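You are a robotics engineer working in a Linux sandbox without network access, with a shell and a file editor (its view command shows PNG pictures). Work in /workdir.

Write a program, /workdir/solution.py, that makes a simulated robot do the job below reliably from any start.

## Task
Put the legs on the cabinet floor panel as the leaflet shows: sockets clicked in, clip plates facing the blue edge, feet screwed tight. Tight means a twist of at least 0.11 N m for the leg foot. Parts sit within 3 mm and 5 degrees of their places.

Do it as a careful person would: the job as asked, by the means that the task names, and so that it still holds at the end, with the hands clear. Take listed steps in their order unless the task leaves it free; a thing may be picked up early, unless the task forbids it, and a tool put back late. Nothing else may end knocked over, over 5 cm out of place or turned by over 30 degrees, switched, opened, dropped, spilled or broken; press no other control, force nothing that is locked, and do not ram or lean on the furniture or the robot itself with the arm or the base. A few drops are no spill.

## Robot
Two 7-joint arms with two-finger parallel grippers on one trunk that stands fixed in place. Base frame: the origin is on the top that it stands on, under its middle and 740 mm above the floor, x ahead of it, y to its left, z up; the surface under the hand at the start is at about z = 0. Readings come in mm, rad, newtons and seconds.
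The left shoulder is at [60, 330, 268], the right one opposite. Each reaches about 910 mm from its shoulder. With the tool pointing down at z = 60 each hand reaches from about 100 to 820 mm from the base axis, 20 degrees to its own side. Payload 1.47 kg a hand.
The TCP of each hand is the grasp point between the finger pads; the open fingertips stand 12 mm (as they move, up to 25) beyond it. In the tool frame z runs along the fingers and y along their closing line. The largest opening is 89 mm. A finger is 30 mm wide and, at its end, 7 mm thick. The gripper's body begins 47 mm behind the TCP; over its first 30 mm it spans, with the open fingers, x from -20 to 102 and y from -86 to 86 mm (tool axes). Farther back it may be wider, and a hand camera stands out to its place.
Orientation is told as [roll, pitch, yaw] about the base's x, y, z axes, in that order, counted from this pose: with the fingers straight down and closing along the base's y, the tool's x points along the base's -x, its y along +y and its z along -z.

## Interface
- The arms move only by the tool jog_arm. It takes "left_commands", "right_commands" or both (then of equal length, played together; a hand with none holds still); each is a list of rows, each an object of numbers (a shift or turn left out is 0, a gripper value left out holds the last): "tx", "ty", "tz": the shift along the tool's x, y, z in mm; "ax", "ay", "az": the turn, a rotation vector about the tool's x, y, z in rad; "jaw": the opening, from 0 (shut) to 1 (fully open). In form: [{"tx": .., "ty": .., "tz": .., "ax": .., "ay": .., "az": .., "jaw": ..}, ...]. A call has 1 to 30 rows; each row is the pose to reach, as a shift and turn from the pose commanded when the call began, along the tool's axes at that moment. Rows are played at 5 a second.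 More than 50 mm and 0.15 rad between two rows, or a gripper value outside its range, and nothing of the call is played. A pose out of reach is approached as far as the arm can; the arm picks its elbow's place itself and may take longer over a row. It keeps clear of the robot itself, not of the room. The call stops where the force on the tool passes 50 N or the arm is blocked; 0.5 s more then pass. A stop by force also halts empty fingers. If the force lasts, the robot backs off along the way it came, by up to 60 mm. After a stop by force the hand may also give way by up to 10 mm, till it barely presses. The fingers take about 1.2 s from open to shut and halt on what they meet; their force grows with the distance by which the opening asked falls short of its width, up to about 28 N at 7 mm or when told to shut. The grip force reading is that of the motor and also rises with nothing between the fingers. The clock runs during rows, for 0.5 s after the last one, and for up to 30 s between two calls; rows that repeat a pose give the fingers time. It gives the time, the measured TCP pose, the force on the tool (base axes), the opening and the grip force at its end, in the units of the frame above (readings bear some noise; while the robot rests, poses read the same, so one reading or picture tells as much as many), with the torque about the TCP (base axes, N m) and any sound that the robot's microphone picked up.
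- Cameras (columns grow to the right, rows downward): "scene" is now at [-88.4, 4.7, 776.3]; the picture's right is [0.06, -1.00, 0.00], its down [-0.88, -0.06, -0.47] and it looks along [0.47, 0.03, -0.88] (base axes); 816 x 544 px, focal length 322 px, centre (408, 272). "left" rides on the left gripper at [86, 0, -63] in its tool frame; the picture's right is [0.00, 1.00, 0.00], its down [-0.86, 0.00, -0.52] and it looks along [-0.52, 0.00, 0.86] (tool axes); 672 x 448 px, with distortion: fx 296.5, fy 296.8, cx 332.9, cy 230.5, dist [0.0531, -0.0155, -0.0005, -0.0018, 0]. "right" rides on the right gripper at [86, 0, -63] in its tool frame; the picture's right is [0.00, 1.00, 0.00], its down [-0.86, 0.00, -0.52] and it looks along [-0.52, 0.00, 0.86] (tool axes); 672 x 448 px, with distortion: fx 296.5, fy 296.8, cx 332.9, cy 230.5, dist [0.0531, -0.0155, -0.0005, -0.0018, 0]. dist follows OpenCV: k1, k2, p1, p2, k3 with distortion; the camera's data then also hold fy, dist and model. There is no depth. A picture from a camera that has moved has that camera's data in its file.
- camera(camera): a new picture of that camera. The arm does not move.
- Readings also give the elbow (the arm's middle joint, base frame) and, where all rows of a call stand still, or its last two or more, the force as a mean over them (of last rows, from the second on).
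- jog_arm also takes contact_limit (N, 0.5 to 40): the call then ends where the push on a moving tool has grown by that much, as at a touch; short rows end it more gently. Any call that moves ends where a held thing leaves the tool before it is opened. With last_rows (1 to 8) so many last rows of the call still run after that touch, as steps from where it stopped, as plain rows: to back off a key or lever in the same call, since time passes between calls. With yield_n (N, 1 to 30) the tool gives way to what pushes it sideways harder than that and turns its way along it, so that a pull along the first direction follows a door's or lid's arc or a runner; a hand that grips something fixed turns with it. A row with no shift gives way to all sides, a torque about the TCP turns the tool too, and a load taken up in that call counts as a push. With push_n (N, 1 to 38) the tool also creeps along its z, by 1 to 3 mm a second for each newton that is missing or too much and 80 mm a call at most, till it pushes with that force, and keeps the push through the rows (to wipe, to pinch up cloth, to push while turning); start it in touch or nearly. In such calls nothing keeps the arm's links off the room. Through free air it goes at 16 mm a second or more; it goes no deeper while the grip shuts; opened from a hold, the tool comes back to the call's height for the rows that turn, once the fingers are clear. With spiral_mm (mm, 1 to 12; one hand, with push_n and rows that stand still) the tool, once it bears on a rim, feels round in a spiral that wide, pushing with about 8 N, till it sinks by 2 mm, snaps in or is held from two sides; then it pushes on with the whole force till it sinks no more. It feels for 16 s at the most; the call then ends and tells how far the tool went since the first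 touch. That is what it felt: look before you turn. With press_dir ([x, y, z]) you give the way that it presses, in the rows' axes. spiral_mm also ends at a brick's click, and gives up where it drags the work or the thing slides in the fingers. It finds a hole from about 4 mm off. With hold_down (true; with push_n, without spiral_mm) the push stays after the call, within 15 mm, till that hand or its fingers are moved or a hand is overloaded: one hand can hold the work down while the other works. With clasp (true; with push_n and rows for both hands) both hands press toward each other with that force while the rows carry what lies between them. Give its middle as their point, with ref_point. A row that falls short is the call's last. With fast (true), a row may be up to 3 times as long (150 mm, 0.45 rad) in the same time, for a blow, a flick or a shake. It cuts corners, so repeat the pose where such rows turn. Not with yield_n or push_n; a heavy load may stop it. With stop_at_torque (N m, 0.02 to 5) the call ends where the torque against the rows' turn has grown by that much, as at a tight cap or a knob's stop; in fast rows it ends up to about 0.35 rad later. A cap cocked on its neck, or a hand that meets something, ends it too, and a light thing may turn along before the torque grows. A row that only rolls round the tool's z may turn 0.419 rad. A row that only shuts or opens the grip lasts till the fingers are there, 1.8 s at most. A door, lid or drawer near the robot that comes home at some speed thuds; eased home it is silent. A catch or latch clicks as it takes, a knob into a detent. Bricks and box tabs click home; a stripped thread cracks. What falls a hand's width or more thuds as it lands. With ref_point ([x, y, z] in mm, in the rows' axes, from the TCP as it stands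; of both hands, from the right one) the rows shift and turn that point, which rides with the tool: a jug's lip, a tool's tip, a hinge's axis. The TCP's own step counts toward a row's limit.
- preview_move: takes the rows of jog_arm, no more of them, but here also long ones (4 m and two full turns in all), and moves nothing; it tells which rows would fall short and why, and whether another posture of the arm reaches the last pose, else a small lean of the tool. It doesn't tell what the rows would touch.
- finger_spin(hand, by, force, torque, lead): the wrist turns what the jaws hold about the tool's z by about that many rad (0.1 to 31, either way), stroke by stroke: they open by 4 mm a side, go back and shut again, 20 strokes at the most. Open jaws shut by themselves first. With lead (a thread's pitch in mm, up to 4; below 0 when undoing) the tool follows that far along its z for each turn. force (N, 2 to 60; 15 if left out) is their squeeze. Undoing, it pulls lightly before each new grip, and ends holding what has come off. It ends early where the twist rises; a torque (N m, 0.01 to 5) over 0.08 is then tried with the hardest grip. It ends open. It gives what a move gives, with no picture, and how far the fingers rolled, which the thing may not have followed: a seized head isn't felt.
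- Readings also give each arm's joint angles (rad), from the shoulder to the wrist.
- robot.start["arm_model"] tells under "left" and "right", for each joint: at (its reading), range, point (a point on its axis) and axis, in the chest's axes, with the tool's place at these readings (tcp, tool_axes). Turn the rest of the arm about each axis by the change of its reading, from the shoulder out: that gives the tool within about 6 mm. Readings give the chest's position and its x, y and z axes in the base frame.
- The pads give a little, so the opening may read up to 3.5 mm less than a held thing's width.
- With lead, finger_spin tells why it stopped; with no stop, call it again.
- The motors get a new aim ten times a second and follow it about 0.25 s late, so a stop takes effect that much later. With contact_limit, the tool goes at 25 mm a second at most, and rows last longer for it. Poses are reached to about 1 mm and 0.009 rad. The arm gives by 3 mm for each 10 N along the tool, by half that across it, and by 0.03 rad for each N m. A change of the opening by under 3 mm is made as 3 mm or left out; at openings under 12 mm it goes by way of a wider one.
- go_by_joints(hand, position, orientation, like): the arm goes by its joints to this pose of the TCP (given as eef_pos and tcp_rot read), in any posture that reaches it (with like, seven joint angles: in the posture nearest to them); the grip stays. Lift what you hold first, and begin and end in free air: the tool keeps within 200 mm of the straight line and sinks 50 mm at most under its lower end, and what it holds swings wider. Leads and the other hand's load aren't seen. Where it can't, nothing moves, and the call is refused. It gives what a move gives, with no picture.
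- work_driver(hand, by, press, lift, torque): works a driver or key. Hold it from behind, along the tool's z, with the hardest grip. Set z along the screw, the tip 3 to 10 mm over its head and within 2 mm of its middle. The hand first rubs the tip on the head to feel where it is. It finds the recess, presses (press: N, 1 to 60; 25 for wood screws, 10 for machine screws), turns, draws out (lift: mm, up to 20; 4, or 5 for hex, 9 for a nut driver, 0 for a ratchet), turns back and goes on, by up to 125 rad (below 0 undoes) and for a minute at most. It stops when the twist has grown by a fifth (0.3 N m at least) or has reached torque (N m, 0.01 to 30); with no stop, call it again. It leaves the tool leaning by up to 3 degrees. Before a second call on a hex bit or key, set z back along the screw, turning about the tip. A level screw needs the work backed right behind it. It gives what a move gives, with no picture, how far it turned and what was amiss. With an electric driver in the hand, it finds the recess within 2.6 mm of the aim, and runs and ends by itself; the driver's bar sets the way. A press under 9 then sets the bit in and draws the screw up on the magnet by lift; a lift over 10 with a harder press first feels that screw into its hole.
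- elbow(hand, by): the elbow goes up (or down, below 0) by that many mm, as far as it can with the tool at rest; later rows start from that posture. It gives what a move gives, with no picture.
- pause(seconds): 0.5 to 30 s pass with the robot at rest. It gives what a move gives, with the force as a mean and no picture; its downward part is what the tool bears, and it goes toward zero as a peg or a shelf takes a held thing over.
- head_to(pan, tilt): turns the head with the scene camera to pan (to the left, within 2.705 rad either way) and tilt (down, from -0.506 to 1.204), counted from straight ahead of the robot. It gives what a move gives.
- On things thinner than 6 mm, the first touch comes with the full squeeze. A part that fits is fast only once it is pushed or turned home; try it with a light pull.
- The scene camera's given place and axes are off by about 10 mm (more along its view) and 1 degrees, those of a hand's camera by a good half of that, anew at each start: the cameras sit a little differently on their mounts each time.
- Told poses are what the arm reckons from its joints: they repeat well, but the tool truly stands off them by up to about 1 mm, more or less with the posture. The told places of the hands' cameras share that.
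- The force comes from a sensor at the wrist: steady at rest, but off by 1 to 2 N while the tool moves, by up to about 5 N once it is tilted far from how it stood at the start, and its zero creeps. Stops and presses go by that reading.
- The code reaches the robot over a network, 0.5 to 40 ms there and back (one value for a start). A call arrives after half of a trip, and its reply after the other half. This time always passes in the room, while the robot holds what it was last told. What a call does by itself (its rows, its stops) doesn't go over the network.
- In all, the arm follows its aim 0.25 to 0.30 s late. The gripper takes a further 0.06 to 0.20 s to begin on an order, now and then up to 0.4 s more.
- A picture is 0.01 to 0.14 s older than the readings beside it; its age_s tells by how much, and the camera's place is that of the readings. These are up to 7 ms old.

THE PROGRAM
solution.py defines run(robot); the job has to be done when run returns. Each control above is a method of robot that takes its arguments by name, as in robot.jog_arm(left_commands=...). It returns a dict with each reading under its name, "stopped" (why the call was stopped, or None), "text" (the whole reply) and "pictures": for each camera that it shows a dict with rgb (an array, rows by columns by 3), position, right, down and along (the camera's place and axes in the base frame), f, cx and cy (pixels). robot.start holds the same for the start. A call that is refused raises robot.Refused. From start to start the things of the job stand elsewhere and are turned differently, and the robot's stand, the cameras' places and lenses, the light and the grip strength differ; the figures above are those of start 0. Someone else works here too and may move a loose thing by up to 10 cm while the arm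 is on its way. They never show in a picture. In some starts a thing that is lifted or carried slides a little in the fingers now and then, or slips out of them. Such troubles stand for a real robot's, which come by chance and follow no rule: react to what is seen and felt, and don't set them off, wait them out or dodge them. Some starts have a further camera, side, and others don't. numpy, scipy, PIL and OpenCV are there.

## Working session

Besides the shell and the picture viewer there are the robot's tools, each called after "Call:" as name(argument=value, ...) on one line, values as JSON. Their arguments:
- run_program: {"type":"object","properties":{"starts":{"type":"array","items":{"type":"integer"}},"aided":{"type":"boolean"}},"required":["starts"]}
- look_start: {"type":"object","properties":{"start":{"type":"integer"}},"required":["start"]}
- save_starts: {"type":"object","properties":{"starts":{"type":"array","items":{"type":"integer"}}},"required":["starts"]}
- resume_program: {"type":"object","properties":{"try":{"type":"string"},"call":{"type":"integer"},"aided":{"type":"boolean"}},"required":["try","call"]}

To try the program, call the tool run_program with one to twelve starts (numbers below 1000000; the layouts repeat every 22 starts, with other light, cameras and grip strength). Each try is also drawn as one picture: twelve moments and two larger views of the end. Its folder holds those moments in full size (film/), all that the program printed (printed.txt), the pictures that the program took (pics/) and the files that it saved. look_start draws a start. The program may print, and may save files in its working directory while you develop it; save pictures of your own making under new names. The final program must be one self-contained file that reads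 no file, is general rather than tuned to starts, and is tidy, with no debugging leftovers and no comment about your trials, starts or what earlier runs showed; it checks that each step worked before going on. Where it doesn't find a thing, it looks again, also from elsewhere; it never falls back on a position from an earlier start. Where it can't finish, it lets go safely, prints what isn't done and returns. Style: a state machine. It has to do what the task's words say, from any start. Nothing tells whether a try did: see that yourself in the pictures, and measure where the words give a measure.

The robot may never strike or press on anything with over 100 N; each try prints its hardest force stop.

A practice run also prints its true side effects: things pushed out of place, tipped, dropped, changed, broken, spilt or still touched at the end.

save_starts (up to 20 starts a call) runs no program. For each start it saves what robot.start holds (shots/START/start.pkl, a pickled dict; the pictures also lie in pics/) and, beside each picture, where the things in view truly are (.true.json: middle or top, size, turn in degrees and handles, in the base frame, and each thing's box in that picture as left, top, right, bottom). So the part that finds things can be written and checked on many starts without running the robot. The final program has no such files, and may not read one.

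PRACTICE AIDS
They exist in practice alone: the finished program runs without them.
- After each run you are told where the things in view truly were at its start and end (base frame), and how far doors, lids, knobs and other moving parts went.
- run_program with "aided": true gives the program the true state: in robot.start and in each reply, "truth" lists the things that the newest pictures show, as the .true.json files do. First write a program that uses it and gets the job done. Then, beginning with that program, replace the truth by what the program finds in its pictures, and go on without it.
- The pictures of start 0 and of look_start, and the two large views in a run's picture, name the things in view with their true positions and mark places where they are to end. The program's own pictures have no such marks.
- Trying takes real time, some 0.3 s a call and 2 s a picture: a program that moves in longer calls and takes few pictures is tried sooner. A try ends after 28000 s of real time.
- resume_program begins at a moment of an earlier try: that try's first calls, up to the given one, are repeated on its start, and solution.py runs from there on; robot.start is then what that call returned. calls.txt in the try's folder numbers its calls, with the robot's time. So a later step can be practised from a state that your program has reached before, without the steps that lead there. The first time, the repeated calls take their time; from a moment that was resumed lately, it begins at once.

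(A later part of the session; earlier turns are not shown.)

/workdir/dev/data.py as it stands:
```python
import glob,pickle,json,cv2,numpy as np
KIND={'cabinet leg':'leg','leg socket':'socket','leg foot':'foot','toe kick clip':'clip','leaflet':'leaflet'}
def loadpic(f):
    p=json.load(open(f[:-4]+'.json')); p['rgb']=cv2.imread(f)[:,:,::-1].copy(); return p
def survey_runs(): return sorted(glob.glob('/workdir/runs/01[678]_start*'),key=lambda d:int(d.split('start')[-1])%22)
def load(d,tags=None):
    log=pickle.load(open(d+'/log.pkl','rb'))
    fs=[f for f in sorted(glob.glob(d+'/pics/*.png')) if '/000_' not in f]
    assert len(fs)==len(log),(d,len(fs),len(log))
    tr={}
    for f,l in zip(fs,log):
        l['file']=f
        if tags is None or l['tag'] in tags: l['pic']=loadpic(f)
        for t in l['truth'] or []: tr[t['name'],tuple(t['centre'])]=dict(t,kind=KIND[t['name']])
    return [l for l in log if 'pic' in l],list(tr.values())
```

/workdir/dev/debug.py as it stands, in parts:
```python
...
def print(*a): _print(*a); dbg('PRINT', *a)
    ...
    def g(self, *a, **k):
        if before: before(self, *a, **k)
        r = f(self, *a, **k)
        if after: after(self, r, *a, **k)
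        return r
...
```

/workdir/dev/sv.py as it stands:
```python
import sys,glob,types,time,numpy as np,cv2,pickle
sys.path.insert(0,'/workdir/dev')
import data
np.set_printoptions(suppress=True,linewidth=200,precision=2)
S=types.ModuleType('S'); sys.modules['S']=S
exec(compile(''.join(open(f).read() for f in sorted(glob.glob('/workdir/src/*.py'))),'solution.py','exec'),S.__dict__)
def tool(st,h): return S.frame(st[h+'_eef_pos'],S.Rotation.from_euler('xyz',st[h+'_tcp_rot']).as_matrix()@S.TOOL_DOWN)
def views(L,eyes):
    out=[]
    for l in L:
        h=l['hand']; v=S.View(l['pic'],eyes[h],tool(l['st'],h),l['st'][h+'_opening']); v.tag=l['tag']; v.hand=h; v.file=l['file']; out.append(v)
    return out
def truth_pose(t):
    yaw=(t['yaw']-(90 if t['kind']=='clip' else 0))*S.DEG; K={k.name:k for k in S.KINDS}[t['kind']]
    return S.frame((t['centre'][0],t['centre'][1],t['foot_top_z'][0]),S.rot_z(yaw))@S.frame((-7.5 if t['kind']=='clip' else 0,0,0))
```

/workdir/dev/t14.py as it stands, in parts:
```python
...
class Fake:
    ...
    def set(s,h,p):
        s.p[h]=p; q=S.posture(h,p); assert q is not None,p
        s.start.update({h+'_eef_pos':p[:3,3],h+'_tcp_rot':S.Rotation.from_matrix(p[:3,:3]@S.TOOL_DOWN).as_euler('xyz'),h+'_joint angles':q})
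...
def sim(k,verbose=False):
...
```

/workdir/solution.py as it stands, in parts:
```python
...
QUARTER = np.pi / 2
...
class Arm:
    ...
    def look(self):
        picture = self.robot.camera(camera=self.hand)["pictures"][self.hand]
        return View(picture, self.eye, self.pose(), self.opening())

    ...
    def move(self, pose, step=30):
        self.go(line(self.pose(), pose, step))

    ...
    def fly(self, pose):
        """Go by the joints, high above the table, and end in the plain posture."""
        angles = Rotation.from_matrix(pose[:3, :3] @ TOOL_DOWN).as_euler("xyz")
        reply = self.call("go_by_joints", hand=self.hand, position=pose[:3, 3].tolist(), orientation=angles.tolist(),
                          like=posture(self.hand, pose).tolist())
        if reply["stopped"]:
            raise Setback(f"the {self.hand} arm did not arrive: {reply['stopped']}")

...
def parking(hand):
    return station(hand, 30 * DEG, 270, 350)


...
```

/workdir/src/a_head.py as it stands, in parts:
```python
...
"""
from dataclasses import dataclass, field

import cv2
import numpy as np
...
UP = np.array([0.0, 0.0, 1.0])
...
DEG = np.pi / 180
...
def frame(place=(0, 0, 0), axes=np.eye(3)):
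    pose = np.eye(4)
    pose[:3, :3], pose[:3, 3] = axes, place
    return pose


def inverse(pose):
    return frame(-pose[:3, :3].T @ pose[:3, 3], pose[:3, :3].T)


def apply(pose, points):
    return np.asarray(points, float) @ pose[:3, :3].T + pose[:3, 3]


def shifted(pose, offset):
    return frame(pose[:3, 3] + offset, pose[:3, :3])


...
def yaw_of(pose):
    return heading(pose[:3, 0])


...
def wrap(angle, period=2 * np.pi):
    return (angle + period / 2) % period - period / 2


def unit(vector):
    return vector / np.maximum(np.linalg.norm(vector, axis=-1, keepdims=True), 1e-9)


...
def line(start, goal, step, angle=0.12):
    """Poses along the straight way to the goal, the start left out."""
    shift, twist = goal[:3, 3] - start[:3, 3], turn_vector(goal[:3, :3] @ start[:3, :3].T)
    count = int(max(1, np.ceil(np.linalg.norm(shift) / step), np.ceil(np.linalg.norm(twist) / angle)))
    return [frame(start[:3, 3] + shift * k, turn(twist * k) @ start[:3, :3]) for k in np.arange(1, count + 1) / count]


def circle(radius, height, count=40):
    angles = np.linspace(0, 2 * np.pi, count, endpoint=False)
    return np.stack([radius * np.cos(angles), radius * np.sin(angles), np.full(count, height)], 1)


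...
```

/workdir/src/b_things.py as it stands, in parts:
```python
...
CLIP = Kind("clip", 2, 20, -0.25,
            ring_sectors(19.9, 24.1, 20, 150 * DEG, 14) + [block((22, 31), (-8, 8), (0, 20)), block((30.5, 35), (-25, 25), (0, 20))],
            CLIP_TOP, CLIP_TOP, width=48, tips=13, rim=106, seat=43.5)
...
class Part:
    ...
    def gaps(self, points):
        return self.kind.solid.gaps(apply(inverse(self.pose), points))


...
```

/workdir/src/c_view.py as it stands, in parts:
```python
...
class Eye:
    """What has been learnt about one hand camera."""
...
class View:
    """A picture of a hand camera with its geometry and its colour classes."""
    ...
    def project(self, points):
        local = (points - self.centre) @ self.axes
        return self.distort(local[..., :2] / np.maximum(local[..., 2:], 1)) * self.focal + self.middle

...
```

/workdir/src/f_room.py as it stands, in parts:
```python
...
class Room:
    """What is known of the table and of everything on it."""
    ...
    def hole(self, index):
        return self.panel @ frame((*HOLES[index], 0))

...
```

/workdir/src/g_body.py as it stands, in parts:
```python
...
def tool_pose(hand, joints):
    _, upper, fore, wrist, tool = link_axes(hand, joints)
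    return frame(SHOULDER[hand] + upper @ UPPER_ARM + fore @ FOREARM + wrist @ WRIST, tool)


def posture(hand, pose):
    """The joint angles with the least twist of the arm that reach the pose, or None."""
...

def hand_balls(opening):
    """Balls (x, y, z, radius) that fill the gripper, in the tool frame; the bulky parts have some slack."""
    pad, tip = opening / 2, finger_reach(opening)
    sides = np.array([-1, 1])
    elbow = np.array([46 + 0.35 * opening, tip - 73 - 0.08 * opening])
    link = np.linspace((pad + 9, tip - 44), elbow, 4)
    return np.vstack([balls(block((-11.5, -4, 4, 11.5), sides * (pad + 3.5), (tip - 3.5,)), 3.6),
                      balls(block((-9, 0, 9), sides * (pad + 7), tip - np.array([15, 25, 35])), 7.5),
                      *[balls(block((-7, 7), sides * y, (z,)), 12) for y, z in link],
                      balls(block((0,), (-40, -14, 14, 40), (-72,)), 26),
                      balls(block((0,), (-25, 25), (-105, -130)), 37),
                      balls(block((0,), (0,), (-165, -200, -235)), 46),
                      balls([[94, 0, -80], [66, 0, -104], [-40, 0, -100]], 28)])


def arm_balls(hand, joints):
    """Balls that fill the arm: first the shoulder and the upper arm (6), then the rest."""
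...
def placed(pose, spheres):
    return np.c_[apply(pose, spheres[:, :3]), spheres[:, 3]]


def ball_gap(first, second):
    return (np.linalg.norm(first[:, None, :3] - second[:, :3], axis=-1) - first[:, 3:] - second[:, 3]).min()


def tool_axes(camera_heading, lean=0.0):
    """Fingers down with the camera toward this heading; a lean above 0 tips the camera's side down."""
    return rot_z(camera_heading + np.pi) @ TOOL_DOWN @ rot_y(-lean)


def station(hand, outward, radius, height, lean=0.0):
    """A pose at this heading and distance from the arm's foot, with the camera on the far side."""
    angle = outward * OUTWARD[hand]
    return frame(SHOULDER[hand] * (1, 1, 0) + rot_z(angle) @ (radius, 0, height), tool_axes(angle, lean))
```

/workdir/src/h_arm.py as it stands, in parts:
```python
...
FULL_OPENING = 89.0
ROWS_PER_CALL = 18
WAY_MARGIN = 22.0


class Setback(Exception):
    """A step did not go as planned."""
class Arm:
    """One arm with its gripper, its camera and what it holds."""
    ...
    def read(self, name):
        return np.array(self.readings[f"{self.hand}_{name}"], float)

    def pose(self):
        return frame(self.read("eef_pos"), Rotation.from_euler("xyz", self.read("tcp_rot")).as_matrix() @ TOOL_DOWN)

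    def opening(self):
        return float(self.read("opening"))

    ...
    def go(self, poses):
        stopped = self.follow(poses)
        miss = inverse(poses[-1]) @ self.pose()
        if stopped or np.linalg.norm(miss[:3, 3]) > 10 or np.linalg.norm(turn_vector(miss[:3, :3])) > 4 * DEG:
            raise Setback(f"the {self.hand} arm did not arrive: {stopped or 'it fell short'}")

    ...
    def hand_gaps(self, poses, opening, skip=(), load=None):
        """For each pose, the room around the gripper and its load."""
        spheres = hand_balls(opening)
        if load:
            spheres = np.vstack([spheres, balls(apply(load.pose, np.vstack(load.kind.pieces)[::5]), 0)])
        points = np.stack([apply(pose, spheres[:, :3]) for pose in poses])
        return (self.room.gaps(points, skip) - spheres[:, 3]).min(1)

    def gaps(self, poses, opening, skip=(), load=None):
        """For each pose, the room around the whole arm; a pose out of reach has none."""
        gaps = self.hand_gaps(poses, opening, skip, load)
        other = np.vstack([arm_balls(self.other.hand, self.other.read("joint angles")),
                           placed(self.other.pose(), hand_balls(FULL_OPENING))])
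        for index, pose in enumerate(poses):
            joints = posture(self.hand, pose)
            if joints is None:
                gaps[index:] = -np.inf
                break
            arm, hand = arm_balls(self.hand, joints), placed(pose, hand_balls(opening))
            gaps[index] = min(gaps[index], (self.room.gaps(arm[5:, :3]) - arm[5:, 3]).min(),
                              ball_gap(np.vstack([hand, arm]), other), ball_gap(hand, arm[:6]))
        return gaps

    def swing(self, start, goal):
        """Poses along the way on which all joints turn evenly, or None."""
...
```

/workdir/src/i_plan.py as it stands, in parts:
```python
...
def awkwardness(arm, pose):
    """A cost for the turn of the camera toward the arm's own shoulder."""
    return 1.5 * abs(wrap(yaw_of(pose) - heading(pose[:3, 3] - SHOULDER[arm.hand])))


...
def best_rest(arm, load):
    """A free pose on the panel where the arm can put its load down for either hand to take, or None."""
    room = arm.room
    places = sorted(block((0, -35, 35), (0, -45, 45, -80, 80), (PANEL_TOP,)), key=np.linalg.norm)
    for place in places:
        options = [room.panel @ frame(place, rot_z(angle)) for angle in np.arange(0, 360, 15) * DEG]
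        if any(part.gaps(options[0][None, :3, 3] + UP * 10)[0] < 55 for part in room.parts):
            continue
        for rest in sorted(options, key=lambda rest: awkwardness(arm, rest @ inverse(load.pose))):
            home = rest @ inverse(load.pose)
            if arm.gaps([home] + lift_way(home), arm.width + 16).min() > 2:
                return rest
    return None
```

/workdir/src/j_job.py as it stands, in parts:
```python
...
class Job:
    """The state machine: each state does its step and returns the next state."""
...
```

```bash
cd /workdir/dev; cat > t17.py <<'E'
from t14 import *
def why(arm,pose,opening,skip=(),load=None):
    q=S.posture(arm.hand,pose)
    if q is None: return 'noIK'
    other=np.vstack([S.arm_balls(arm.other.hand,arm.other.read("joint angles")),S.placed(arm.other.pose(),S.hand_balls(89))])
    A,H=S.arm_balls(arm.hand,q),S.placed(pose,S.hand_balls(opening))
    return f"p{pose[:3,3].round()} q7 {q[6]:.1f} hand {arm.hand_gaps([pose],opening,skip,load)[0]:.0f} arm {(arm.room.gaps(A[5:,:3])-A[5:,3]).min():.0f} other {S.ball_gap(np.vstack([H,A]),other):.0f} self {S.ball_gap(H,A[:6]):.0f}"
old=S.Arm.travel
def travel(self,goal):
    try: old(self,goal)
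    except S.Setback:
        start,op=self.pose(),self.opening(); print(' start',why(self,start,op,load=self.load)); print(' goal',why(self,goal,op,load=self.load))
        for via in ([],[S.station(self.hand,0,360,0)]):
          for height in (150,250,330,400):
            stops=[S.shifted(p,S.UP*max(0,height-p[2,3])) for p in [start]+via+[goal]]; legs=[self.swing(a,b) for a,b in zip(stops,stops[1:])]
            if None in legs: print('  ',height,'no swing'); continue
            poses=S.line(start,stops[0],40)+sum(legs,[])+S.line(stops[-1],goal,40); g=np.array([self.gaps([p],op,load=self.load)[0] for p in poses]); i=g.argmin(); print('  ',height,i,len(poses),why(self,poses[i],op,load=self.load))
        raise
S.Arm.travel=travel
if __name__=='__main__':
    for k in [int(a) for a in sys.argv[1:]]: sim(k)
E
python3 t17.py 8 9 13 16 18 19
```

```text
 start p[ 294. -465.  350.] q7 0.0 hand 48 arm 124 other 314 self 207
 goal p[ 226. -419.  128.] q7 0.5 hand 1 arm 35 other 319 self 105
   150 4 10 p[ 262. -449.  229.] q7 0.3 hand -9 arm 125 other 319 self 147
   250 6 12 p[ 235. -427.  263.] q7 0.5 hand -2 arm 117 other 309 self 113
   330 10 15 p[ 226. -419.  263.] q7 0.6 hand 1 arm 113 other 290 self 98
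   400 13 17 p[ 226. -419.  245.] q7 0.5 hand 1 arm 109 other 287 self 99
   150 20 22 p[ 226. -419.  150.] q7 0.5 hand 1 arm 55 other 313 self 103
   250 18 23 p[ 226. -419.  250.] q7 0.5 hand 1 arm 110 other 287 self 98
   330 19 24 p[ 226. -419.  263.] q7 0.6 hand 1 arm 113 other 290 self 98
   400 22 26 p[ 226. -419.  245.] q7 0.5 hand 1 arm 109 other 287 self 99
8 lS0 lS2 lS1 rS~20w46 rS3 rL1 lL0 lL2 rL~20w38 rL3 lC0 rC[ 214. -378.]the right arm has no free way rows 551 4s [('clip', [214.0, -378.0])]
 start p[ 294. -465.  350.] q7 0.0 hand 87 arm 124 other 314 self 207
 goal p[ -16. -143.  136.] q7 -0.2 hand 17 arm 48 other 239 self 122
   150 22 26 p[  17. -123.  163.] q7 -0.2 hand -25 arm 45 other 204 self 127
   250 22 28 p[  18. -127.  257.] q7 -0.2 hand -12 arm 50 other 178 self 125
   330 23 30 p[  -1. -136.  330.] q7 -0.2 hand -1 arm 47 other 185 self 131
   400 24 33 p[  -1. -136.  400.] q7 -0.3 hand 7 arm 51 other 185 self 150
   150 26 30 p[  14. -119.  150.] q7 -0.2 hand -25 arm 41 other 207 self 131
   250 24 30 p[  14. -119.  250.] q7 -0.2 hand -20 arm 43 other 172 self 135
   330 24 31 p[  -3. -132.  330.] q7 -0.2 hand -5 arm 44 other 181 self 135
   400 25 34 p[  -3. -132.  400.] q7 -0.3 hand 3 arm 48 other 181 self 154
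9 lS0 lS2 rS1 rS~20w46 rS3 rL1 rL3 rL0 lL~20w38 lL2 lC0(2/7) lC1 lF0 rF1 rF3 rF[  11. -175.]the right arm has no free way rows 752 9s [('foot', [11.0, -175.0])]
 start p[ 743. -140.  169.] q7 1.6 hand 43 arm 105 other 454 self 370
 goal p[ 374. -101.  188.] q7 0.0 hand 65 arm 131 other 372 self 280
   150 5 22 p[662. -89. 185.] q7 1.2 hand -26 arm 111 other 441 self 358
   250 no swing
   330 no swing
   400 no swing
   150 15 23 p[ 424. -292.  156.] q7 0.0 hand 11 arm 119 other 392 self 252
   250 no swing
   330 no swing
   400 no swing
13 rS0 rS1 rS2 lS3 lL2 rL0 rL1 rL[ 739. -106.]the right arm has no free way rows 435 4s []
 start p[106. 206. 136.] q7 2.6 hand 16 arm 42 other 19 self 333
 goal p[224. 261. 217.] q7 -2.1 hand 44 arm 70 other 46 self 359
   150 32 42 p[200. 255. 204.] q7 -1.2 hand -10 arm 67 other -10 self 355
   250 37 44 p[209. 257. 251.] q7 -1.6 hand 5 arm 72 other 21 self 350
   330 0 48 p[106. 206. 175.] q7 2.6 hand 16 arm 44 other 14 self 335
   400 no swing
   150 11 51 p[404. -48. 161.] q7 1.2 hand -6 arm 127 other 358 self 312
   250 0 53 p[106. 206. 174.] q7 2.6 hand 16 arm 44 other 14 self 335
   330 0 57 p[106. 206. 175.] q7 2.6 hand 16 arm 44 other 14 self 335
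   400 no swing
16 rS0 rS1 lS2 lS~20w46 lS3 lL2 rL0 lL~20w38 lL1 rL~20w38 rL3 rC[106. 206.]the right arm has no free way rows 701 7s [('clip', [251.0, -108.0])]
 start p[ 294. -465.  350.] q7 0.0 hand 39 arm 124 other 314 self 207
 goal p[ 44. 224. 142.] q7 -0.7 hand 4 arm 77 other 3 self 338
   150 26 30 p[102. 212. 167.] q7 -0.7 hand -36 arm 46 other -33 self 337
   250 26 31 p[ 74. 218. 256.] q7 -0.7 hand 8 arm 58 other -37 self 346
   330 27 33 p[ 44. 224. 330.] q7 -0.7 hand 27 arm 60 other -71 self 338
   400 30 36 p[ 44. 224. 326.] q7 -0.7 hand 25 arm 59 other -67 self 339
   150 28 32 p[ 95. 213. 153.] q7 -0.6 hand -34 arm 40 other -23 self 336
   250 27 32 p[ 59. 221. 251.] q7 -0.7 hand 5 arm 52 other -38 self 346
   330 27 33 p[ 44. 224. 330.] q7 -0.7 hand 27 arm 60 other -71 self 338
   400 30 36 p[ 44. 224. 326.] q7 -0.7 hand 25 arm 59 other -67 self 339
18 rS[ 44. 224.]the right arm has no free way rows 1 2s [('socket', [44.0, 224.0]), ('socket', [225.0, -145.0]), ('socket', [-15.0, 447.0]), ('socket', [130.0, -177.0])]
 start p[405. 113. 132.] q7 -2.4 hand 26 arm 60 other 398 self 298
 goal p[360.  70. 155.] q7 -1.1 hand 87 arm 148 other 284 self 277
   150 4 11 noIK
   250 no swing
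   330 no swing
   400 no swing
   150 8 43 noIK
   250 no swing
   330 no swing
   400 no swing
19 lS0 lS2 lS1 rS~20w46 rS3 rL1 rL3 lL0 lL2 lC~-40w48(2/14) lC[360.  70.]the left arm has no free way rows 458 4s [('clip', [181.0, -294.0]), ('clip', [360.0, 70.0])]
```

```bash
cd /workdir; python3 - <<'E'
s=open('src/h_arm.py').read()
i=s.index('    def gaps(self, poses')
s=s[:i]+'''    def gaps(self, poses, opening, skip=(), load=None, postures=None):
        """For each pose, the room around the whole arm; there is none if any pose is out of reach."""
        postures = postures or [posture(self.hand, pose) for pose in poses]
        if any(joints is None for joints in postures):
            return np.full(len(poses), -np.inf)
        other = np.vstack([arm_balls(self.other.hand, self.other.read("joint angles")),
                           placed(self.other.pose(), hand_balls(FULL_OPENING))])
        arms = np.stack([arm_balls(self.hand, joints) for joints in postures])
        hands = [placed(pose, hand_balls(opening)) for pose in poses]
        robot = [min(ball_gap(np.vstack([hand, arm]), other), ball_gap(hand, arm[:6])) for arm, hand in zip(arms, hands)]
        return np.min([self.hand_gaps(poses, opening, skip, load), np.array(robot) - ROBOT_SLACK,
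                       (self.room.gaps(arms[:, 5:, :3]) - arms[:, 5:, 3]).min(1)], 0)

    def stretch(self, start, goal, straight):
        """Poses from one stop to the next, straight or with all joints turning evenly, and their gaps."""
        if straight:
            poses, postures = line(start, goal, 40), None
        else:
            count = int(1.3 * row_count(start, goal)) + 2
            postures = list(np.linspace(posture(self.hand, start), posture(self.hand, goal), count)[1:])
            poses = [tool_pose(self.hand, joints) for joints in postures[:-1]] + [goal]
        return poses, self.gaps(poses, self.opening(), load=self.load, postures=postures)

    def route(self, goal):
        """A short and roomy way to the goal: up, across by way of one station at most, and down; or None."""
        start = self.pose()
        least = min(LEAST_GAP, self.hand_gaps([start], self.opening(), load=self.load)[0] - 1)
        ups, downs = ([shifted(end, UP * lift) for lift in (0, 50, 110, 170, 240)] for end in (start, goal))
        ups, downs = ([pose for pose in poses if posture(self.hand, pose) is not None] for poses in (ups, downs))
        stations = [station(self.hand, outward * DEG, radius, height)
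                    for outward in (30, -10, -50, -85) for radius in (280, 420, 560) for height in (240, 360)]
        ways = [[start, up, *middle, down, goal] for up in ups for down in downs for middle in [[]] + [[s] for s in stations]]
        lengths = [sum(map(row_count, way, way[1:])) for way in ways]
        known, best = {}, (np.inf, None)
        for index in np.argsort(lengths):
            cost, stretches = lengths[index], []
            for a, b in zip(ways[index], ways[index][1:]):
                if cost >= best[0]:
                    break
                if (id(a), id(b)) not in known:
                    known[id(a), id(b)] = self.stretch(a, b, a is start or b is goal)
                poses, gaps = known[id(a), id(b)]
                cost += np.where(gaps < least, np.inf, np.maximum(WAY_MARGIN - gaps, 0) / 3).sum()
                stretches += zip(poses, gaps)
                stretches += stretches[-1:] if gaps[-1] < 2 * WAY_MARGIN else []
            best = min(best, (cost, stretches), key=lambda way: way[0])
        if best[1] is None:
            return None
        poses = [start]
        for pose, gap in best[1]:
            poses += line(poses[-1], pose, np.clip(1.5 * gap, 14, 46), 0.14)
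        return poses[1:]

    def travel(self, goal):
        poses = self.route(goal)
        if poses is None:
            raise Setback(f"the {self.hand} arm has no free way")
        self.go(poses)


'''
s=s.replace('WAY_MARGIN = 22.0\n','WAY_MARGIN = 25.0    # the room that a way should have\nLEAST_GAP = 1.0      # the room that it must have\nROBOT_SLACK = 8.0    # further room between the parts of the robot\n')
open('src/h_arm.py','w').write(s)
def sub(f,a,b):
    s=open(f).read(); assert s.count(a)==1,(f,a,s.count(a)); open(f,'w').write(s.replace(a,b))
sub('src/a_head.py','''def circle(''','''def row_count(start, goal):
    """About how many rows the way between two poses takes."""
    angle = np.arccos(np.clip((np.sum(start[:3, :3] * goal[:3, :3]) - 1) / 2, -1, 1))
    return max(np.linalg.norm(goal[:3, 3] - start[:3, 3]) / 46, angle / 0.14)


def circle(''')
sub('src/i_plan.py','''        for rest in sorted(options, key=lambda rest: awkwardness(arm, rest @ inverse(load.pose))):''',
'''        for rest in sorted(options, key=cost):''')
sub('src/i_plan.py','''    room = arm.room
    places =''','''    room = arm.room

    def cost(rest):
        off_blue_edge = abs(wrap(yaw_of(rest) - yaw_of(room.panel) - np.pi)) if load.kind is CLIP else 0
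        return awkwardness(arm, rest @ inverse(load.pose)) + 1.2 * off_blue_edge

    places =''')
sub('src/g_body.py','def hand_balls(','@cache\ndef hand_balls(')
sub('src/a_head.py','from dataclasses import dataclass, field\n','from dataclasses import dataclass, field\nfrom functools import cache\n')
E
cd dev; (python3 t14.py 0 1 2 3 4 5 6 7 8 9 10 > a.txt &  python3 t14.py 11 12 13 14 15 16 17 18 19 20 21 > b.txt; wait); cat a.txt b.txt
```

```text
11 lS2 lS1 lS3 rS~20w46 lS~0w46 lS~0w46 lS~0w46 lS~0w46 lS~0w46 lS~0w46 lS~0w46 lS~0w46 lS~0w46 lS~0w46 lS~0w46 lS~0w46 lS~0w46 lS~0w46 lS~0w46 lS~0w46 lS~0w46 lS~0w46 lS~0w46 lS~0w46 lS~0w46 lS~0w46 lS~0w46 lS~0w46 lS~0w46 lS~0w46 rows 756 19s [('socket', [260.0, 169.0])]Traceback (most recent call last):
  File "/workdir/dev/t14.py", line 48, in <module>
    for k in [int(a) for a in sys.argv[1:]] or range(22): sim(k)
                                                          ~~~^^^
  File "/workdir/dev/t14.py", line 38, in sim
    rest=S.best_rest(arm,arm.load); arm.travel(S.lift_way(rest@g.pose)[-1]); arm.load=None; room.parts.append(S.Part(part.kind,rest)); tag+=f"~{g.lean/S.DEG:.0f}w{g.width:.0f}"
                                    ~~~~~~~~~~^^^^^^^^^^^^^^^^^^^^^^^^^^^^^
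  File "solution.py", line 995, in travel
  File "solution.py", line 886, in go
    break
      ^^^
  File "solution.py", line 880, in follow
  File "solution.py", line 866, in play
    batch = line(self.pose(), poses[first], 48, 0.14) + poses[first + 1:first + ROWS_PER_CALL]
        ^^^^^^^^^^^^^^^^^^^^^^^^^^^^^^^^^^^^^^^^^^^^^^^^^^^^^^^^^^^^^^^^^^
  File "solution.py", line 859, in call
    steps = [inverse(self.pose()) @ pose for pose in poses]
                ^^^^^^^^^^^^^^^^^^^^^^^^^^^^^^^^^^^^^^^^^
  File "/workdir/dev/t14.py", line 22, in jog_arm
    s.set(h,p0@S.frame(v[:3],S.turn(v[3:]))); s.rows+=1
    ~~~~~^^^^^^^^^^^^^^^^^^^^^^^^^^^^^^^^^^^
  File "/workdir/dev/t14.py", line 16, in set
    s.p[h]=p; q=S.posture(h,p); assert q is not None,p
                                       ^^^^^^^^^^^^^
AssertionError: [[  0.44   0.88  -0.19 201.57]
 [  0.83  -0.48  -0.29  26.92]
 [ -0.34  -0.03  -0.94 240.14]
 [  0.     0.     0.     1.  ]]
Traceback (most recent call last):
  File "/workdir/dev/t14.py", line 48, in <module>
    for k in [int(a) for a in sys.argv[1:]] or range(22): sim(k)
                                                          ~~~^^^
  File "/workdir/dev/t14.py", line 38, in sim
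    rest=S.best_rest(arm,arm.load); arm.travel(S.lift_way(rest@g.pose)[-1]); arm.load=None; room.parts.append(S.Part(part.kind,rest)); tag+=f"~{g.lean/S.DEG:.0f}w{g.width:.0f}"
                                    ~~~~~~~~~~^^^^^^^^^^^^^^^^^^^^^^^^^^^^^
  File "solution.py", line 995, in travel
  File "solution.py", line 886, in go
    break
      ^^^
  File "solution.py", line 880, in follow
  File "solution.py", line 866, in play
    batch = line(self.pose(), poses[first], 48, 0.14) + poses[first + 1:first + ROWS_PER_CALL]
        ^^^^^^^^^^^^^^^^^^^^^^^^^^^^^^^^^^^^^^^^^^^^^^^^^^^^^^^^^^^^^^^^^^
  File "solution.py", line 859, in call
    steps = [inverse(self.pose()) @ pose for pose in poses]
                ^^^^^^^^^^^^^^^^^^^^^^^^^^^^^^^^^^^^^^^^^
  File "/workdir/dev/t14.py", line 22, in jog_arm
    s.set(h,p0@S.frame(v[:3],S.turn(v[3:]))); s.rows+=1
    ~~~~~^^^^^^^^^^^^^^^^^^^^^^^^^^^^^^^^^^^
  File "/workdir/dev/t14.py", line 16, in set
    s.p[h]=p; q=S.posture(h,p); assert q is not None,p
                                       ^^^^^^^^^^^^^
AssertionError: [[  0.88  -0.36  -0.32 409.65]
 [ -0.34  -0.93   0.12 225.63]
 [ -0.34   0.    -0.94 171.24]
 [  0.     0.     0.     1.  ]]
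```

```bash
cd /workdir/dev; sed -i "s/s.p\[h\]=p; q=S.posture(h,p); assert q is not None,p/s.p[h]=p; q=S.posture(h,p); q=s.start[h+'_joint angles'] if q is None else q/" t14.py; cat > t18.py <<'E'
from t17 import *
P,lf,tb,T=W[11]; room=S.Room(P,lf,tb); rb=Fake(); J=S.Job(rb); J.room=room
for a in J.arms: a.room=room
L,Rr=J.arms
for out,r in ((30,270),(45,330),(45,400),(60,400),(75,400),(60,450)):
    p=S.station('left',out*S.DEG,r,350); rb.set('left',p); L.readings.update(rb.start)
    print(out,r)
    for z in (40,120,235): print('   ',why(Rr,S.frame((*room.hole(0)[:2,3],z),S.tool_axes(0)),60))
E
python3 t18.py
```

```text
30 270
    p[175. 309.  40.] q7 1.4 hand 0 arm 3 other 3 self 360
    p[175. 309. 120.] q7 1.4 hand 2 arm 27 other 13 self 363
    p[175. 309. 235.] q7 1.4 hand 16 arm 48 other 25 self 356
45 330
    p[175. 309.  40.] q7 1.4 hand 0 arm 3 other 3 self 360
    p[175. 309. 120.] q7 1.4 hand 2 arm 27 other 13 self 363
    p[175. 309. 235.] q7 1.4 hand 16 arm 48 other 4 self 356
45 400
    p[175. 309.  40.] q7 1.4 hand 0 arm 3 other 3 self 360
    p[175. 309. 120.] q7 1.4 hand 2 arm 27 other 13 self 363
    p[175. 309. 235.] q7 1.4 hand 16 arm 48 other -9 self 356
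60 400
    p[175. 309.  40.] q7 1.4 hand 0 arm 3 other 3 self 360
    p[175. 309. 120.] q7 1.4 hand 2 arm 27 other 13 self 363
    p[175. 309. 235.] q7 1.4 hand 16 arm 48 other -11 self 356
75 400
    p[175. 309.  40.] q7 1.4 hand 0 arm 3 other 3 self 360
    p[175. 309. 120.] q7 1.4 hand 2 arm 27 other 8 self 363
    p[175. 309. 235.] q7 1.4 hand 16 arm 48 other -10 self 356
60 450
    p[175. 309.  40.] q7 1.4 hand 0 arm 3 other 3 self 360
    p[175. 309. 120.] q7 1.4 hand 2 arm 27 other 13 self 363
    p[175. 309. 235.] q7 1.4 hand 16 arm 48 other 12 self 356
```

```bash
cd /workdir; ls runs/016_start11/film runs/015_start0/film; python3 - <<'E'
import cv2,glob
for f in sorted(glob.glob('runs/016_start11/film/*'))[-3:]: print(f,cv2.imread(f).shape if f.endswith('png') or f.endswith('jpg') else '')
E
```

```text
runs/015_start0/film:
00_0s.png
01_22s.png
02_44s.png
03_66s.png
04_81s.png
05_92s.png
06_106s.png
07_120s.png
08_138s.png
09_160s.png
10_180s.png
11_212s.png

runs/016_start11/film:
00_0s.png
01_8s.png
02_15s.png
03_20s.png
04_26s.png
05_32s.png
06_38s.png
07_45s.png
08_51s.png
09_57s.png
10_63s.png
11_67s.png
runs/016_start11/film/09_57s.png (400, 640, 3)
runs/016_start11/film/10_63s.png (400, 640, 3)
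runs/016_start11/film/11_67s.png (400, 640, 3)
```

```bash
cd /workdir/dev; cat > t19.py <<'E'
# overlay the body model of the other arm in survey pictures
from sv import *
C=pickle.load(open('cal.pkl','rb')); R=data.survey_runs(); out=[]
for d in R[:22]:
    L,T=data.load(d); eyes={h:S.Eye(*C[d]['eyes'][h]) for h in S.HANDS}
    for l in L:
        o='left' if l['hand']=='right' else 'right'; p=l['pic']; c=tool(l['st'],o); pt=S.apply(c,(0,0,-100))-p['position']
        z=pt@p['along']; u,v=pt@p['right']/z*p['f']+p['cx'],pt@p['down']/z*p['f']+p['cy']
        if z>0 and 40<u<630 and 40<v<410: out.append((round(np.linalg.norm(pt)),d[-12:],l['tag'],l['hand'],round(u),round(v),(S.unit(pt)@c[:3,:3]).round(1).tolist(),l['file'][-13:]))
for o in sorted(out)[:25]: print(o)
E
python3 t19.py
```

```text
(no output)
```

View /workdir/runs/016_start11/film.png

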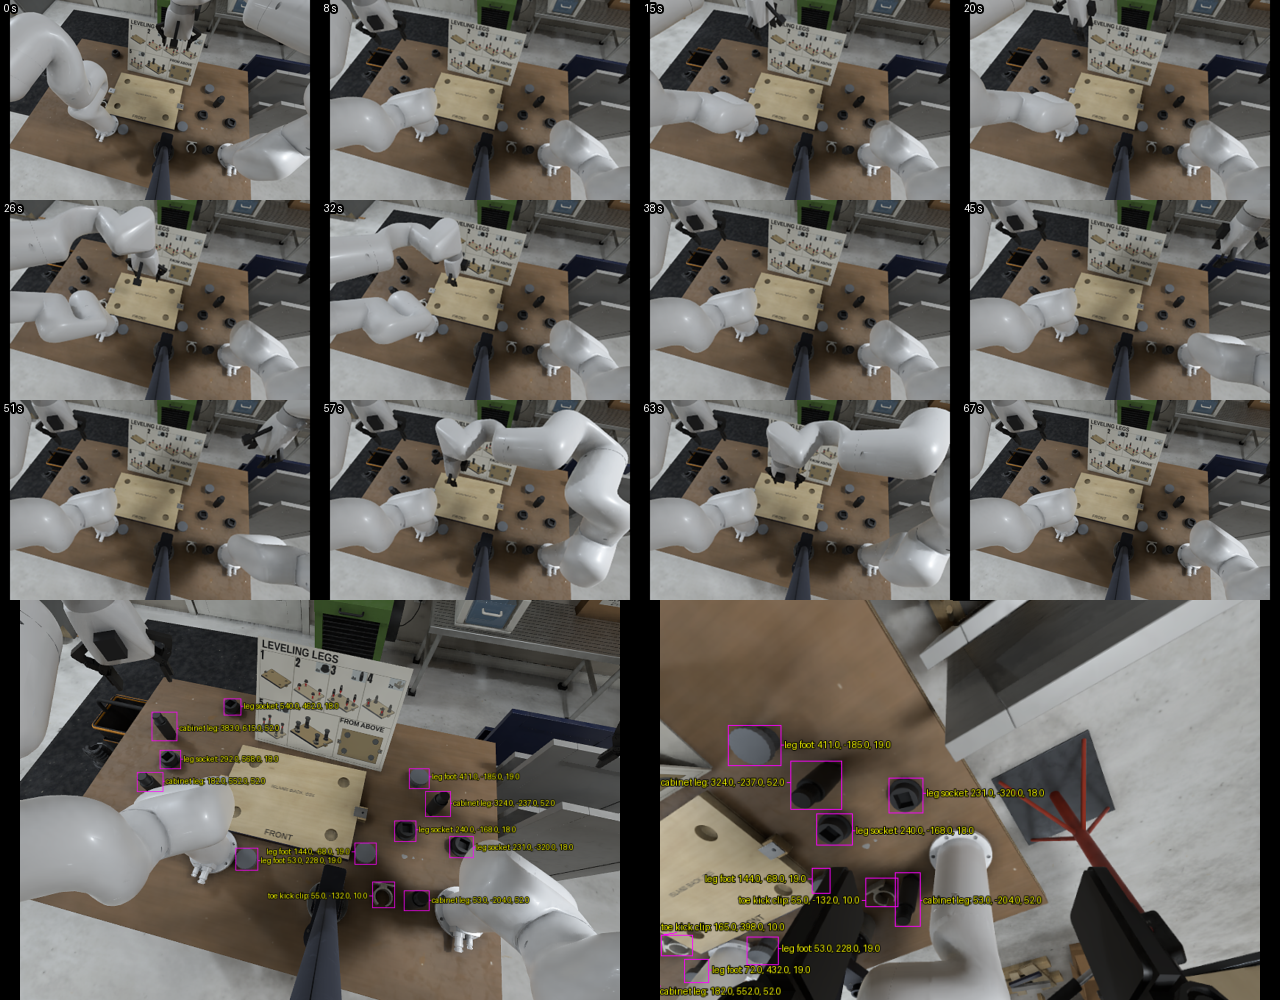

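```bash
cd /workdir; cat > dev/x1.py <<'E'

def run(robot):
    J = Job(robot); L, R = J.arms
    for arm in J.arms:
        arm.move(shifted(arm.pose(), UP * max(0, 350 - arm.pose()[2, 3]))); arm.fly(parking(arm.hand))
    hole = np.array([175., 310, 0])
    top = frame((260, 230, 300), tool_axes(20 * DEG))
    R.fly(station('right', -50 * DEG, 450, 350)); R.move(top)
    for z in (235, 160, 120, 86, 41):
        out = []
        for cam in (-90, -70, -50, -30, -10, 10, 30, 50, 70, 90):
            goal = frame(hole + UP * z, tool_axes(cam * DEG))
            mid = frame((260, 300, z + 40), tool_axes(cam * DEG))
            rows = R.rows([mid, goal], jaw=62 / 89)
            r = robot.preview_move(right_commands=rows)
            print(z, cam, r['text'][:230].replace('\n', ' '))
    R.fly(parking('right'))
    # side pictures of the left hand
    for yaw in (0, 90):
        L.fly(frame((420, 60, 300), tool_axes(-yaw * DEG)))
        cam_dir = np.array([0, 1., 0])
        z = unit(np.array([0, 1, -0.62])); x = np.cross([1, 0, 0], z); x = x * np.sign(x[2]) ; 
        R.fly(frame((420, -110, 250), tool_axes(QUARTER, -45 * DEG)))
        v = R.look(); pickle.dump((v.told, L.pose(), L.read('joint angles'), L.opening()), open(f'side{yaw}.pkl', 'wb'))
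        R.fly(parking('right'))
    L.fly(parking('left'))
    R.fly(frame((330, 60, 200), tool_axes(135 * DEG, -50 * DEG))) if posture('right', frame((330, 60, 200), tool_axes(135 * DEG, -50 * DEG))) is not None else R.fly(frame((200, 30, 250), tool_axes(80 * DEG, -45 * DEG)))
    v = R.look(); pickle.dump((v.told, L.pose(), L.read('joint angles'), L.opening()), open(f'col.pkl', 'wb'))
E
cat > dev/mk.sh <<'E'
#!/bin/sh
cd /workdir; cat src/*.py dev/debug.py dev/$1 > solution.py; python3 -m py_compile solution.py
E
chmod +x dev/mk.sh; dev/mk.sh x1.py; cd dev; python3 - <<'E'
from sv import *
for p in (S.frame((420,-110,250),S.tool_axes(S.QUARTER,-45*S.DEG)),S.frame((330,60,200),S.tool_axes(135*S.DEG,-50*S.DEG)),S.frame((200,30,250),S.tool_axes(80*S.DEG,-45*S.DEG)),S.frame((300,-110,250),S.tool_axes(60*S.DEG,-45*S.DEG))): print(S.posture('right',p),S.apply(p,(86,0,-63)),p[:3,:3]@[-.52,0,.86])
E
```

```text
None [420.   -93.74 355.36] [ 0.    0.24 -0.98]
None [325.04  64.96 306.38] [-0.23  0.23 -0.95]
[ 1.38 -0.76 -0.25  2.96  0.1   0.16 -0.36] [202.82  46.02 355.36] [ 0.04  0.24 -0.98]
[ 0.83 -1.14 -0.28  3.09  0.11  0.45 -0.51] [308.13 -95.92 355.36] [ 0.12  0.21 -0.98]
```

```bash
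cd /workdir/dev; python3 - <<'E'
from sv import *
D=S.DEG
for p in (S.frame((400,-60,330),S.tool_axes(-90*D,30*D)),S.frame((400,-60,330),S.tool_axes(-90*D,40*D)),S.frame((330,60,200),S.tool_axes(-45*D,40*D)),S.frame((330,130,200),S.tool_axes(-40*D,30*D))): print(S.posture('right',p),S.apply(p,(86,0,-63)),p[:3,:3]@[-.52,0,.86])
for p in (S.frame((400,130,200),S.tool_axes(0)),S.frame((400,130,200),S.tool_axes(-90*D))): print(S.posture('left',p))
E
```

```text
[ 0.69 -0.37 -0.2   2.23  0.45  1.05  1.88] [ 400.   -165.98  341.56] [ 0.    0.88 -0.48]
[ 0.67 -0.41 -0.24  2.32  0.65  0.99  1.71] [ 400.   -166.38  322.98] [ 0.    0.95 -0.32]
None [405.22 -15.22 192.98] [-0.67  0.67 -0.32]
[0.54 0.26 0.33 1.89 0.51 1.08 1.3 ] [411.18  61.88 211.56] [-0.67  0.57 -0.48]
[ 0.53 -0.22  0.    2.36 -0.    1.    0.53]
[ 0.53 -0.22  0.    2.36 -0.    1.   -1.04]
```

```bash
cd /workdir; python3 - <<'E'
s=open('dev/x1.py').read()
s=s[:s.index("    # side pictures")]+'''    def shot(name):
        v = R.look(); pickle.dump((v.told, L.pose(), L.read('joint angles'), L.opening()), open(name + '.pkl', 'wb'))
    L.fly(frame((400, 150, 160), tool_axes(0)))
    R.fly(frame((400, -60, 330), tool_axes(-QUARTER, 40 * DEG))); shot('a')
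    L.move(frame((400, 150, 160), tool_axes(-QUARTER))); shot('b')
    L.move(frame((400, 170, 160), tool_axes(QUARTER * .5))); L.move(frame((400, 250, 250), tool_axes(QUARTER * .5))); L.fly(parking('left'))
    R.fly(frame((330, 130, 200), tool_axes(-40 * DEG, 30 * DEG))); shot('c')
    R.move(frame((330, 130, 350), tool_axes(-40 * DEG, 30 * DEG))); shot('d')
'''
open('dev/x1.py','w').write(s)
E
dev/mk.sh x1.py
```

```text
(no output)
```

Call:
run_program(starts=[11])

```text
start 11: the program ran to its end; ended at 37 s after 70 calls; force stops 0; side effects: none; picture: runs/019_start11/film.png
truly, at the start (base frame, mm): cabinet leg middle [383.0, 615.0, 52.0], turned 101.0 degrees; toe kick clip middle [165.0, 398.0, 10.0], turned 128.0 degrees; cabinet leg middle [324.0, -237.0, 52.0], turned -45.0 degrees; toe kick clip middle [55.0, -132.0, 10.0], turned 94.0 degrees; cabinet leg middle [182.0, 552.0, 52.0], turned 80.0 degrees; cabinet leg middle [53.0, -204.0, 52.0], turned -85.0 degrees; leg socket middle [292.0, 568.0, 18.0], turned -23.0 degrees; leg foot middle [53.0, 228.0, 19.0], turned -119.0 degrees; leg socket middle [231.0, -320.0, 18.0], turned -106.0 degrees; leg foot middle [144.0, -68.0, 19.0], turned -55.0 degrees; leg socket middle [540.0, 462.0, 18.0], turned -110.0 degrees; leg foot middle [72.0, 432.0, 19.0], turned 33.0 degrees; leg socket middle [240.0, -168.0, 18.0], turned -82.0 degrees; leg foot middle [411.0, -185.0, 19.0], turned -70.0 degrees; leaflet middle [525.0, 131.0, 133.0], turned -93.0 degrees
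truly, at the end (base frame, mm): cabinet leg middle [383.0, 615.0, 52.0], turned 101.0 degrees; toe kick clip middle [165.0, 398.0, 10.0], turned 128.0 degrees; cabinet leg middle [324.0, -237.0, 52.0], turned -45.0 degrees; toe kick clip middle [55.0, -132.0, 10.0], turned 94.0 degrees; cabinet leg middle [182.0, 552.0, 52.0], turned 80.0 degrees; cabinet leg middle [53.0, -204.0, 52.0], turned -85.0 degrees; leg socket middle [292.0, 568.0, 18.0], turned -23.0 degrees; leg foot middle [53.0, 228.0, 19.0], turned -119.0 degrees; leg socket middle [231.0, -320.0, 18.0], turned -106.0 degrees; leg foot middle [144.0, -68.0, 19.0], turned -55.0 degrees; leg socket middle [540.0, 462.0, 18.0], turned -110.0 degrees; leg foot middle [72.0, 432.0, 19.0], turned 33.0 degrees; leg socket middle [240.0, -168.0, 18.0], turned -82.0 degrees; leg foot middle [411.0, -185.0, 19.0], turned -70.0 degrees; leaflet middle [525.0, 131.0, 133.0], turned -93.0 degrees
0 mm and 0.0 rad; no clear posture reaches the last pose from here; it does with the tool turned by [0.454, 0.262, 0.0] rad about the base ax
86 50 right hand would fall short: row 2 (row 2: the arm would meet the robot's body; short by 27.0 mm and 0.0 rad; no clear posture reaches the last pose from here)
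86 70 right hand would fall short: row 2 (row 2: the arm would meet the robot's body; short by 44.0 mm and 0.0 rad; no clear posture reaches the last pose from here)
86 90 right hand would fall short: row 2 (row 2: the arm would meet the robot's body; short by 43.0 mm and 0.0 rad; no clear posture reaches the last pose from here)
41 -90 right hand would fall short: row 2 (row 2: the arm would meet the other arm; short by 53.0 mm and 0.0 rad; no clear posture reaches the last pose from here)
41 -70 right hand would fall short: row 2 (row 2: the arm would meet the robot's body; short by 35.0 mm and 0.0 rad; no clear posture reaches the last pose from here)
41 -50 right hand would fall short: row 2 (row 2: the arm would meet the other arm; short by 24.0 mm and 0.0 rad; no clear posture reaches the last pose from here)
41 -30 right hand would fall short: row 2 (row 2: the arm would meet the other arm; short by 24.0 mm and 0.0 rad; no clear posture reaches the last pose from here; it does with the tool turned by [0.14, 0.227, 0.0] rad about the base axe
41 -10 right hand would fall short: row 2 (row 2: the arm would meet the other arm; short by 24.0 mm and 0.0 rad; no clear posture reaches the last pose from here; it does with the tool turned by [0.052, 0.262, 0.0] rad about the base ax
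41 10 right hand would fall short: row 2 (row 2: the arm would meet the other arm; short by 24.0 mm and 0.0 rad; no clear posture reaches the last pose from here; it does with the tool turned by [-0.052, 0.262, 0.0] rad about the base a
41 30 right hand would fall short: row 2 (row 2: the arm would meet the other arm; short by 24.0 mm and 0.0 rad; no clear posture reaches the last pose from here)
41 50 right hand would fall short: row 2 (row 2: the arm would meet the other arm; short by 41.0 mm and 0.0 rad; no clear posture reaches the last pose from here)
41 70 right hand would fall short: row 2 (row 2: the arm would meet the other arm; short by 47.0 mm and 0.0 rad; no clear posture reaches the last pose from here)
41 90 right hand would fall short: row 2 (row 2: the arm would meet the other arm; short by 46.0 mm and 0.0 rad; no clear posture reaches the last pose from here)
```

```bash
cd /workdir/runs/019_start11; cut -c1-230 printed.txt | sed 's/right hand would fall short: //; s/no clear posture reaches the last pose from here/NCP/' | head -36; ls pics; cat > /workdir/dev/t19.py <<'E'
from sv import *
import glob
d='../runs/019_start11/'; fs=sorted(glob.glob(d+'pics/0[1-9]*right.png')); ims=[]
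for f,n in zip(fs,'abcd'):
    told,lp,q,op=pickle.load(open(d+n+'.pkl','rb')); v=S.View(data.loadpic(f),S.Eye(),np.eye(4),80); im=cv2.resize((255*(v.rgb[:,:,::-1]/255.)**.7).astype(np.uint8),None,fx=1.4,fy=1.4,interpolation=cv2.INTER_CUBIC)
    for b in np.vstack([S.placed(lp,S.hand_balls(op))[-13:],S.arm_balls('left',q)[:6]]+[[[60,330,z,48] for z in (40,100,160)]]):
        dist=np.linalg.norm(b[:3]-v.centre); w=(b[:3]-v.centre)/dist
        if w@v.axes[:,2]<.3: continue
        a=S.unit(np.cross(w,[0,.3,1])); c=np.cross(w,a); ring=b[:3]+b[3]*S.circle(1,0)[:,:2]@np.array([a,c])
        cv2.polylines(im,[(v.project(ring)*1.4).astype(np.int32)],True,(0,255,0),1,cv2.LINE_AA)
    ims.append(im[::-1,::-1])
cv2.imwrite('../view/a.png',np.vstack([np.hstack(ims[:2]),np.hstack(ims[2:])]))
E
cd /workdir/dev; python3 t19.py
```

```text
235 -90 row 2 (row 2: the arm would meet the other arm; short by 41.0 mm and 0.0 rad; NCP)
235 -70 row 2 (row 2: the arm would meet the other arm; short by 40.0 mm and 0.0 rad; NCP)
235 -50 row 2 (row 2: the arm would meet the other arm; short by 35.0 mm and 0.0 rad; NCP)
235 -30 row 2 (row 2: the arm would meet the other arm; short by 24.0 mm and 0.0 rad; NCP)
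235 -10 row 2 (row 2: the arm would meet the other arm; short by 6.0 mm and 0.0 rad; NCP; it does with the tool turned by [0.436, 0.297, 0.0] rad about the 
235 10 every row is in reach
235 30 every row is in reach
235 50 row 2 (row 2: the arm would meet the other arm; short by 10.0 mm and 0.0 rad; NCP)
235 70 row 2 (row 2: the arm would meet the other arm; short by 32.0 mm and 0.0 rad; NCP)
235 90 row 2 (row 2: the arm would meet the other arm; short by 43.0 mm and 0.0 rad; NCP)
160 -90 row 2 (row 2: the arm would meet the other arm; short by 64.0 mm and 0.0 rad; NCP)
160 -70 row 2 (row 2: the arm would meet the other arm; short by 65.0 mm and 0.0 rad; NCP)
160 -50 row 2 (row 2: the arm would meet the other arm; short by 56.0 mm and 0.0 rad; NCP)
160 -30 row 2 (row 2: the arm would meet the other arm; short by 24.0 mm and 0.0 rad; NCP; it does with the tool turned by [0.262, 0.454, 0.0] rad about the
160 -10 row 2 (row 2: the arm would meet the other arm; short by 32.0 mm and 0.0 rad; NCP; it does with the tool turned by [0.087, 0.524, 0.0] rad about the
160 10 row 2 (row 2: the arm would meet the other arm; short by 30.0 mm and 0.0 rad; NCP; it does with the tool turned by [0.297, 0.436, 0.0] rad about the 
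160 30 row 2 (row 2: the arm would meet the other arm; short by 31.0 mm and 0.0 rad; NCP; it does with the tool turned by [0.14, 0.506, 0.0] rad about the b
160 50 row 2 (row 2: the arm would meet the other arm; short by 28.0 mm and 0.0 rad; NCP; it does with the tool turned by [0.332, 0.401, 0.0] rad about the 
160 70 row 2 (row 2: the arm would meet the other arm; short by 43.0 mm and 0.0 rad; NCP)
160 90 row 2 (row 2: the arm would meet the other arm; short by 64.0 mm and 0.0 rad; NCP)
120 -90 row 2 (row 2: the arm would meet the other arm; short by 37.0 mm and 0.0 rad; NCP)
120 -70 row 2 (row 2: the arm would meet the other arm; short by 16.0 mm and 0.0 rad; NCP)
120 -50 row 2 (row 2: the arm would meet the other arm; short by 16.0 mm and 0.0 rad; NCP; it does with the tool turned by [0.017, 0.262, 0.0] rad about the
120 -30 row 2 (row 2: the arm would meet the other arm; short by 18.0 mm and 0.0 rad; NCP; it does with the tool turned by [0.14, 0.227, 0.0] rad about the 
120 -10 row 2 (row 2: the arm would meet the other arm; short by 30.0 mm and 0.0 rad; NCP; it does with the tool turned by [0.052, 0.262, 0.0] rad about the
120 10 row 2 (row 2: the arm would meet the other arm; short by 27.0 mm and 0.0 rad; NCP; it does with the tool turned by [0.157, 0.209, 0.0] rad about the 
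120 30 row 2 (row 2: the arm would meet the other arm; short by 28.0 mm and 0.0 rad; NCP; it does with the tool turned by [0.07, 0.244, 0.0] rad about the b
120 50 row 2 (row 2: the arm would meet the other arm; short by 25.0 mm and 0.0 rad; NCP)
120 70 row 2 (row 2: the arm would meet the other arm; short by 40.0 mm and 0.0 rad; NCP)
120 90 row 2 (row 2: the arm would meet the other arm; short by 38.0 mm and 0.0 rad; NCP)
86 -90 row 2 (row 2: the arm would meet the robot's body; short by 43.0 mm and 0.0 rad; NCP)
86 -70 row 2 (row 2: the arm would meet the other arm; short by 28.0 mm and 0.0 rad; NCP)
86 -50 row 2 (row 2: the arm would meet the other arm; short by 12.0 mm and 0.0 rad; NCP; it does with the tool turned by [0.052, 0.524, 0.0] rad about the 
86 -30 row 2 (row 2: the arm would meet the other arm; short by 24.0 mm and 0.0 rad; NCP; it does with the tool turned by [0.14, 0.227, 0.0] rad about the b
86 -10 row 2 (row 2: the arm would meet the other arm; short by 24.0 mm and 0.0 rad; NCP; it does with the tool turned by [0.052, 0.262, 0.0] rad about the 
86 10 row 2 (row 2: the arm would meet the other arm; short by 22.0 mm and 0.0 rad; NCP; it does with the tool turned by [-0.052, 0.262, 0.0] rad about the 
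000_left.json
000_left.png
000_right.json
000_right.png
000_scene.json
000_scene.png
063_right.json
063_right.png
066_right.json
066_right.png
073_right.json
073_right.png
076_right.json
076_right.png
```

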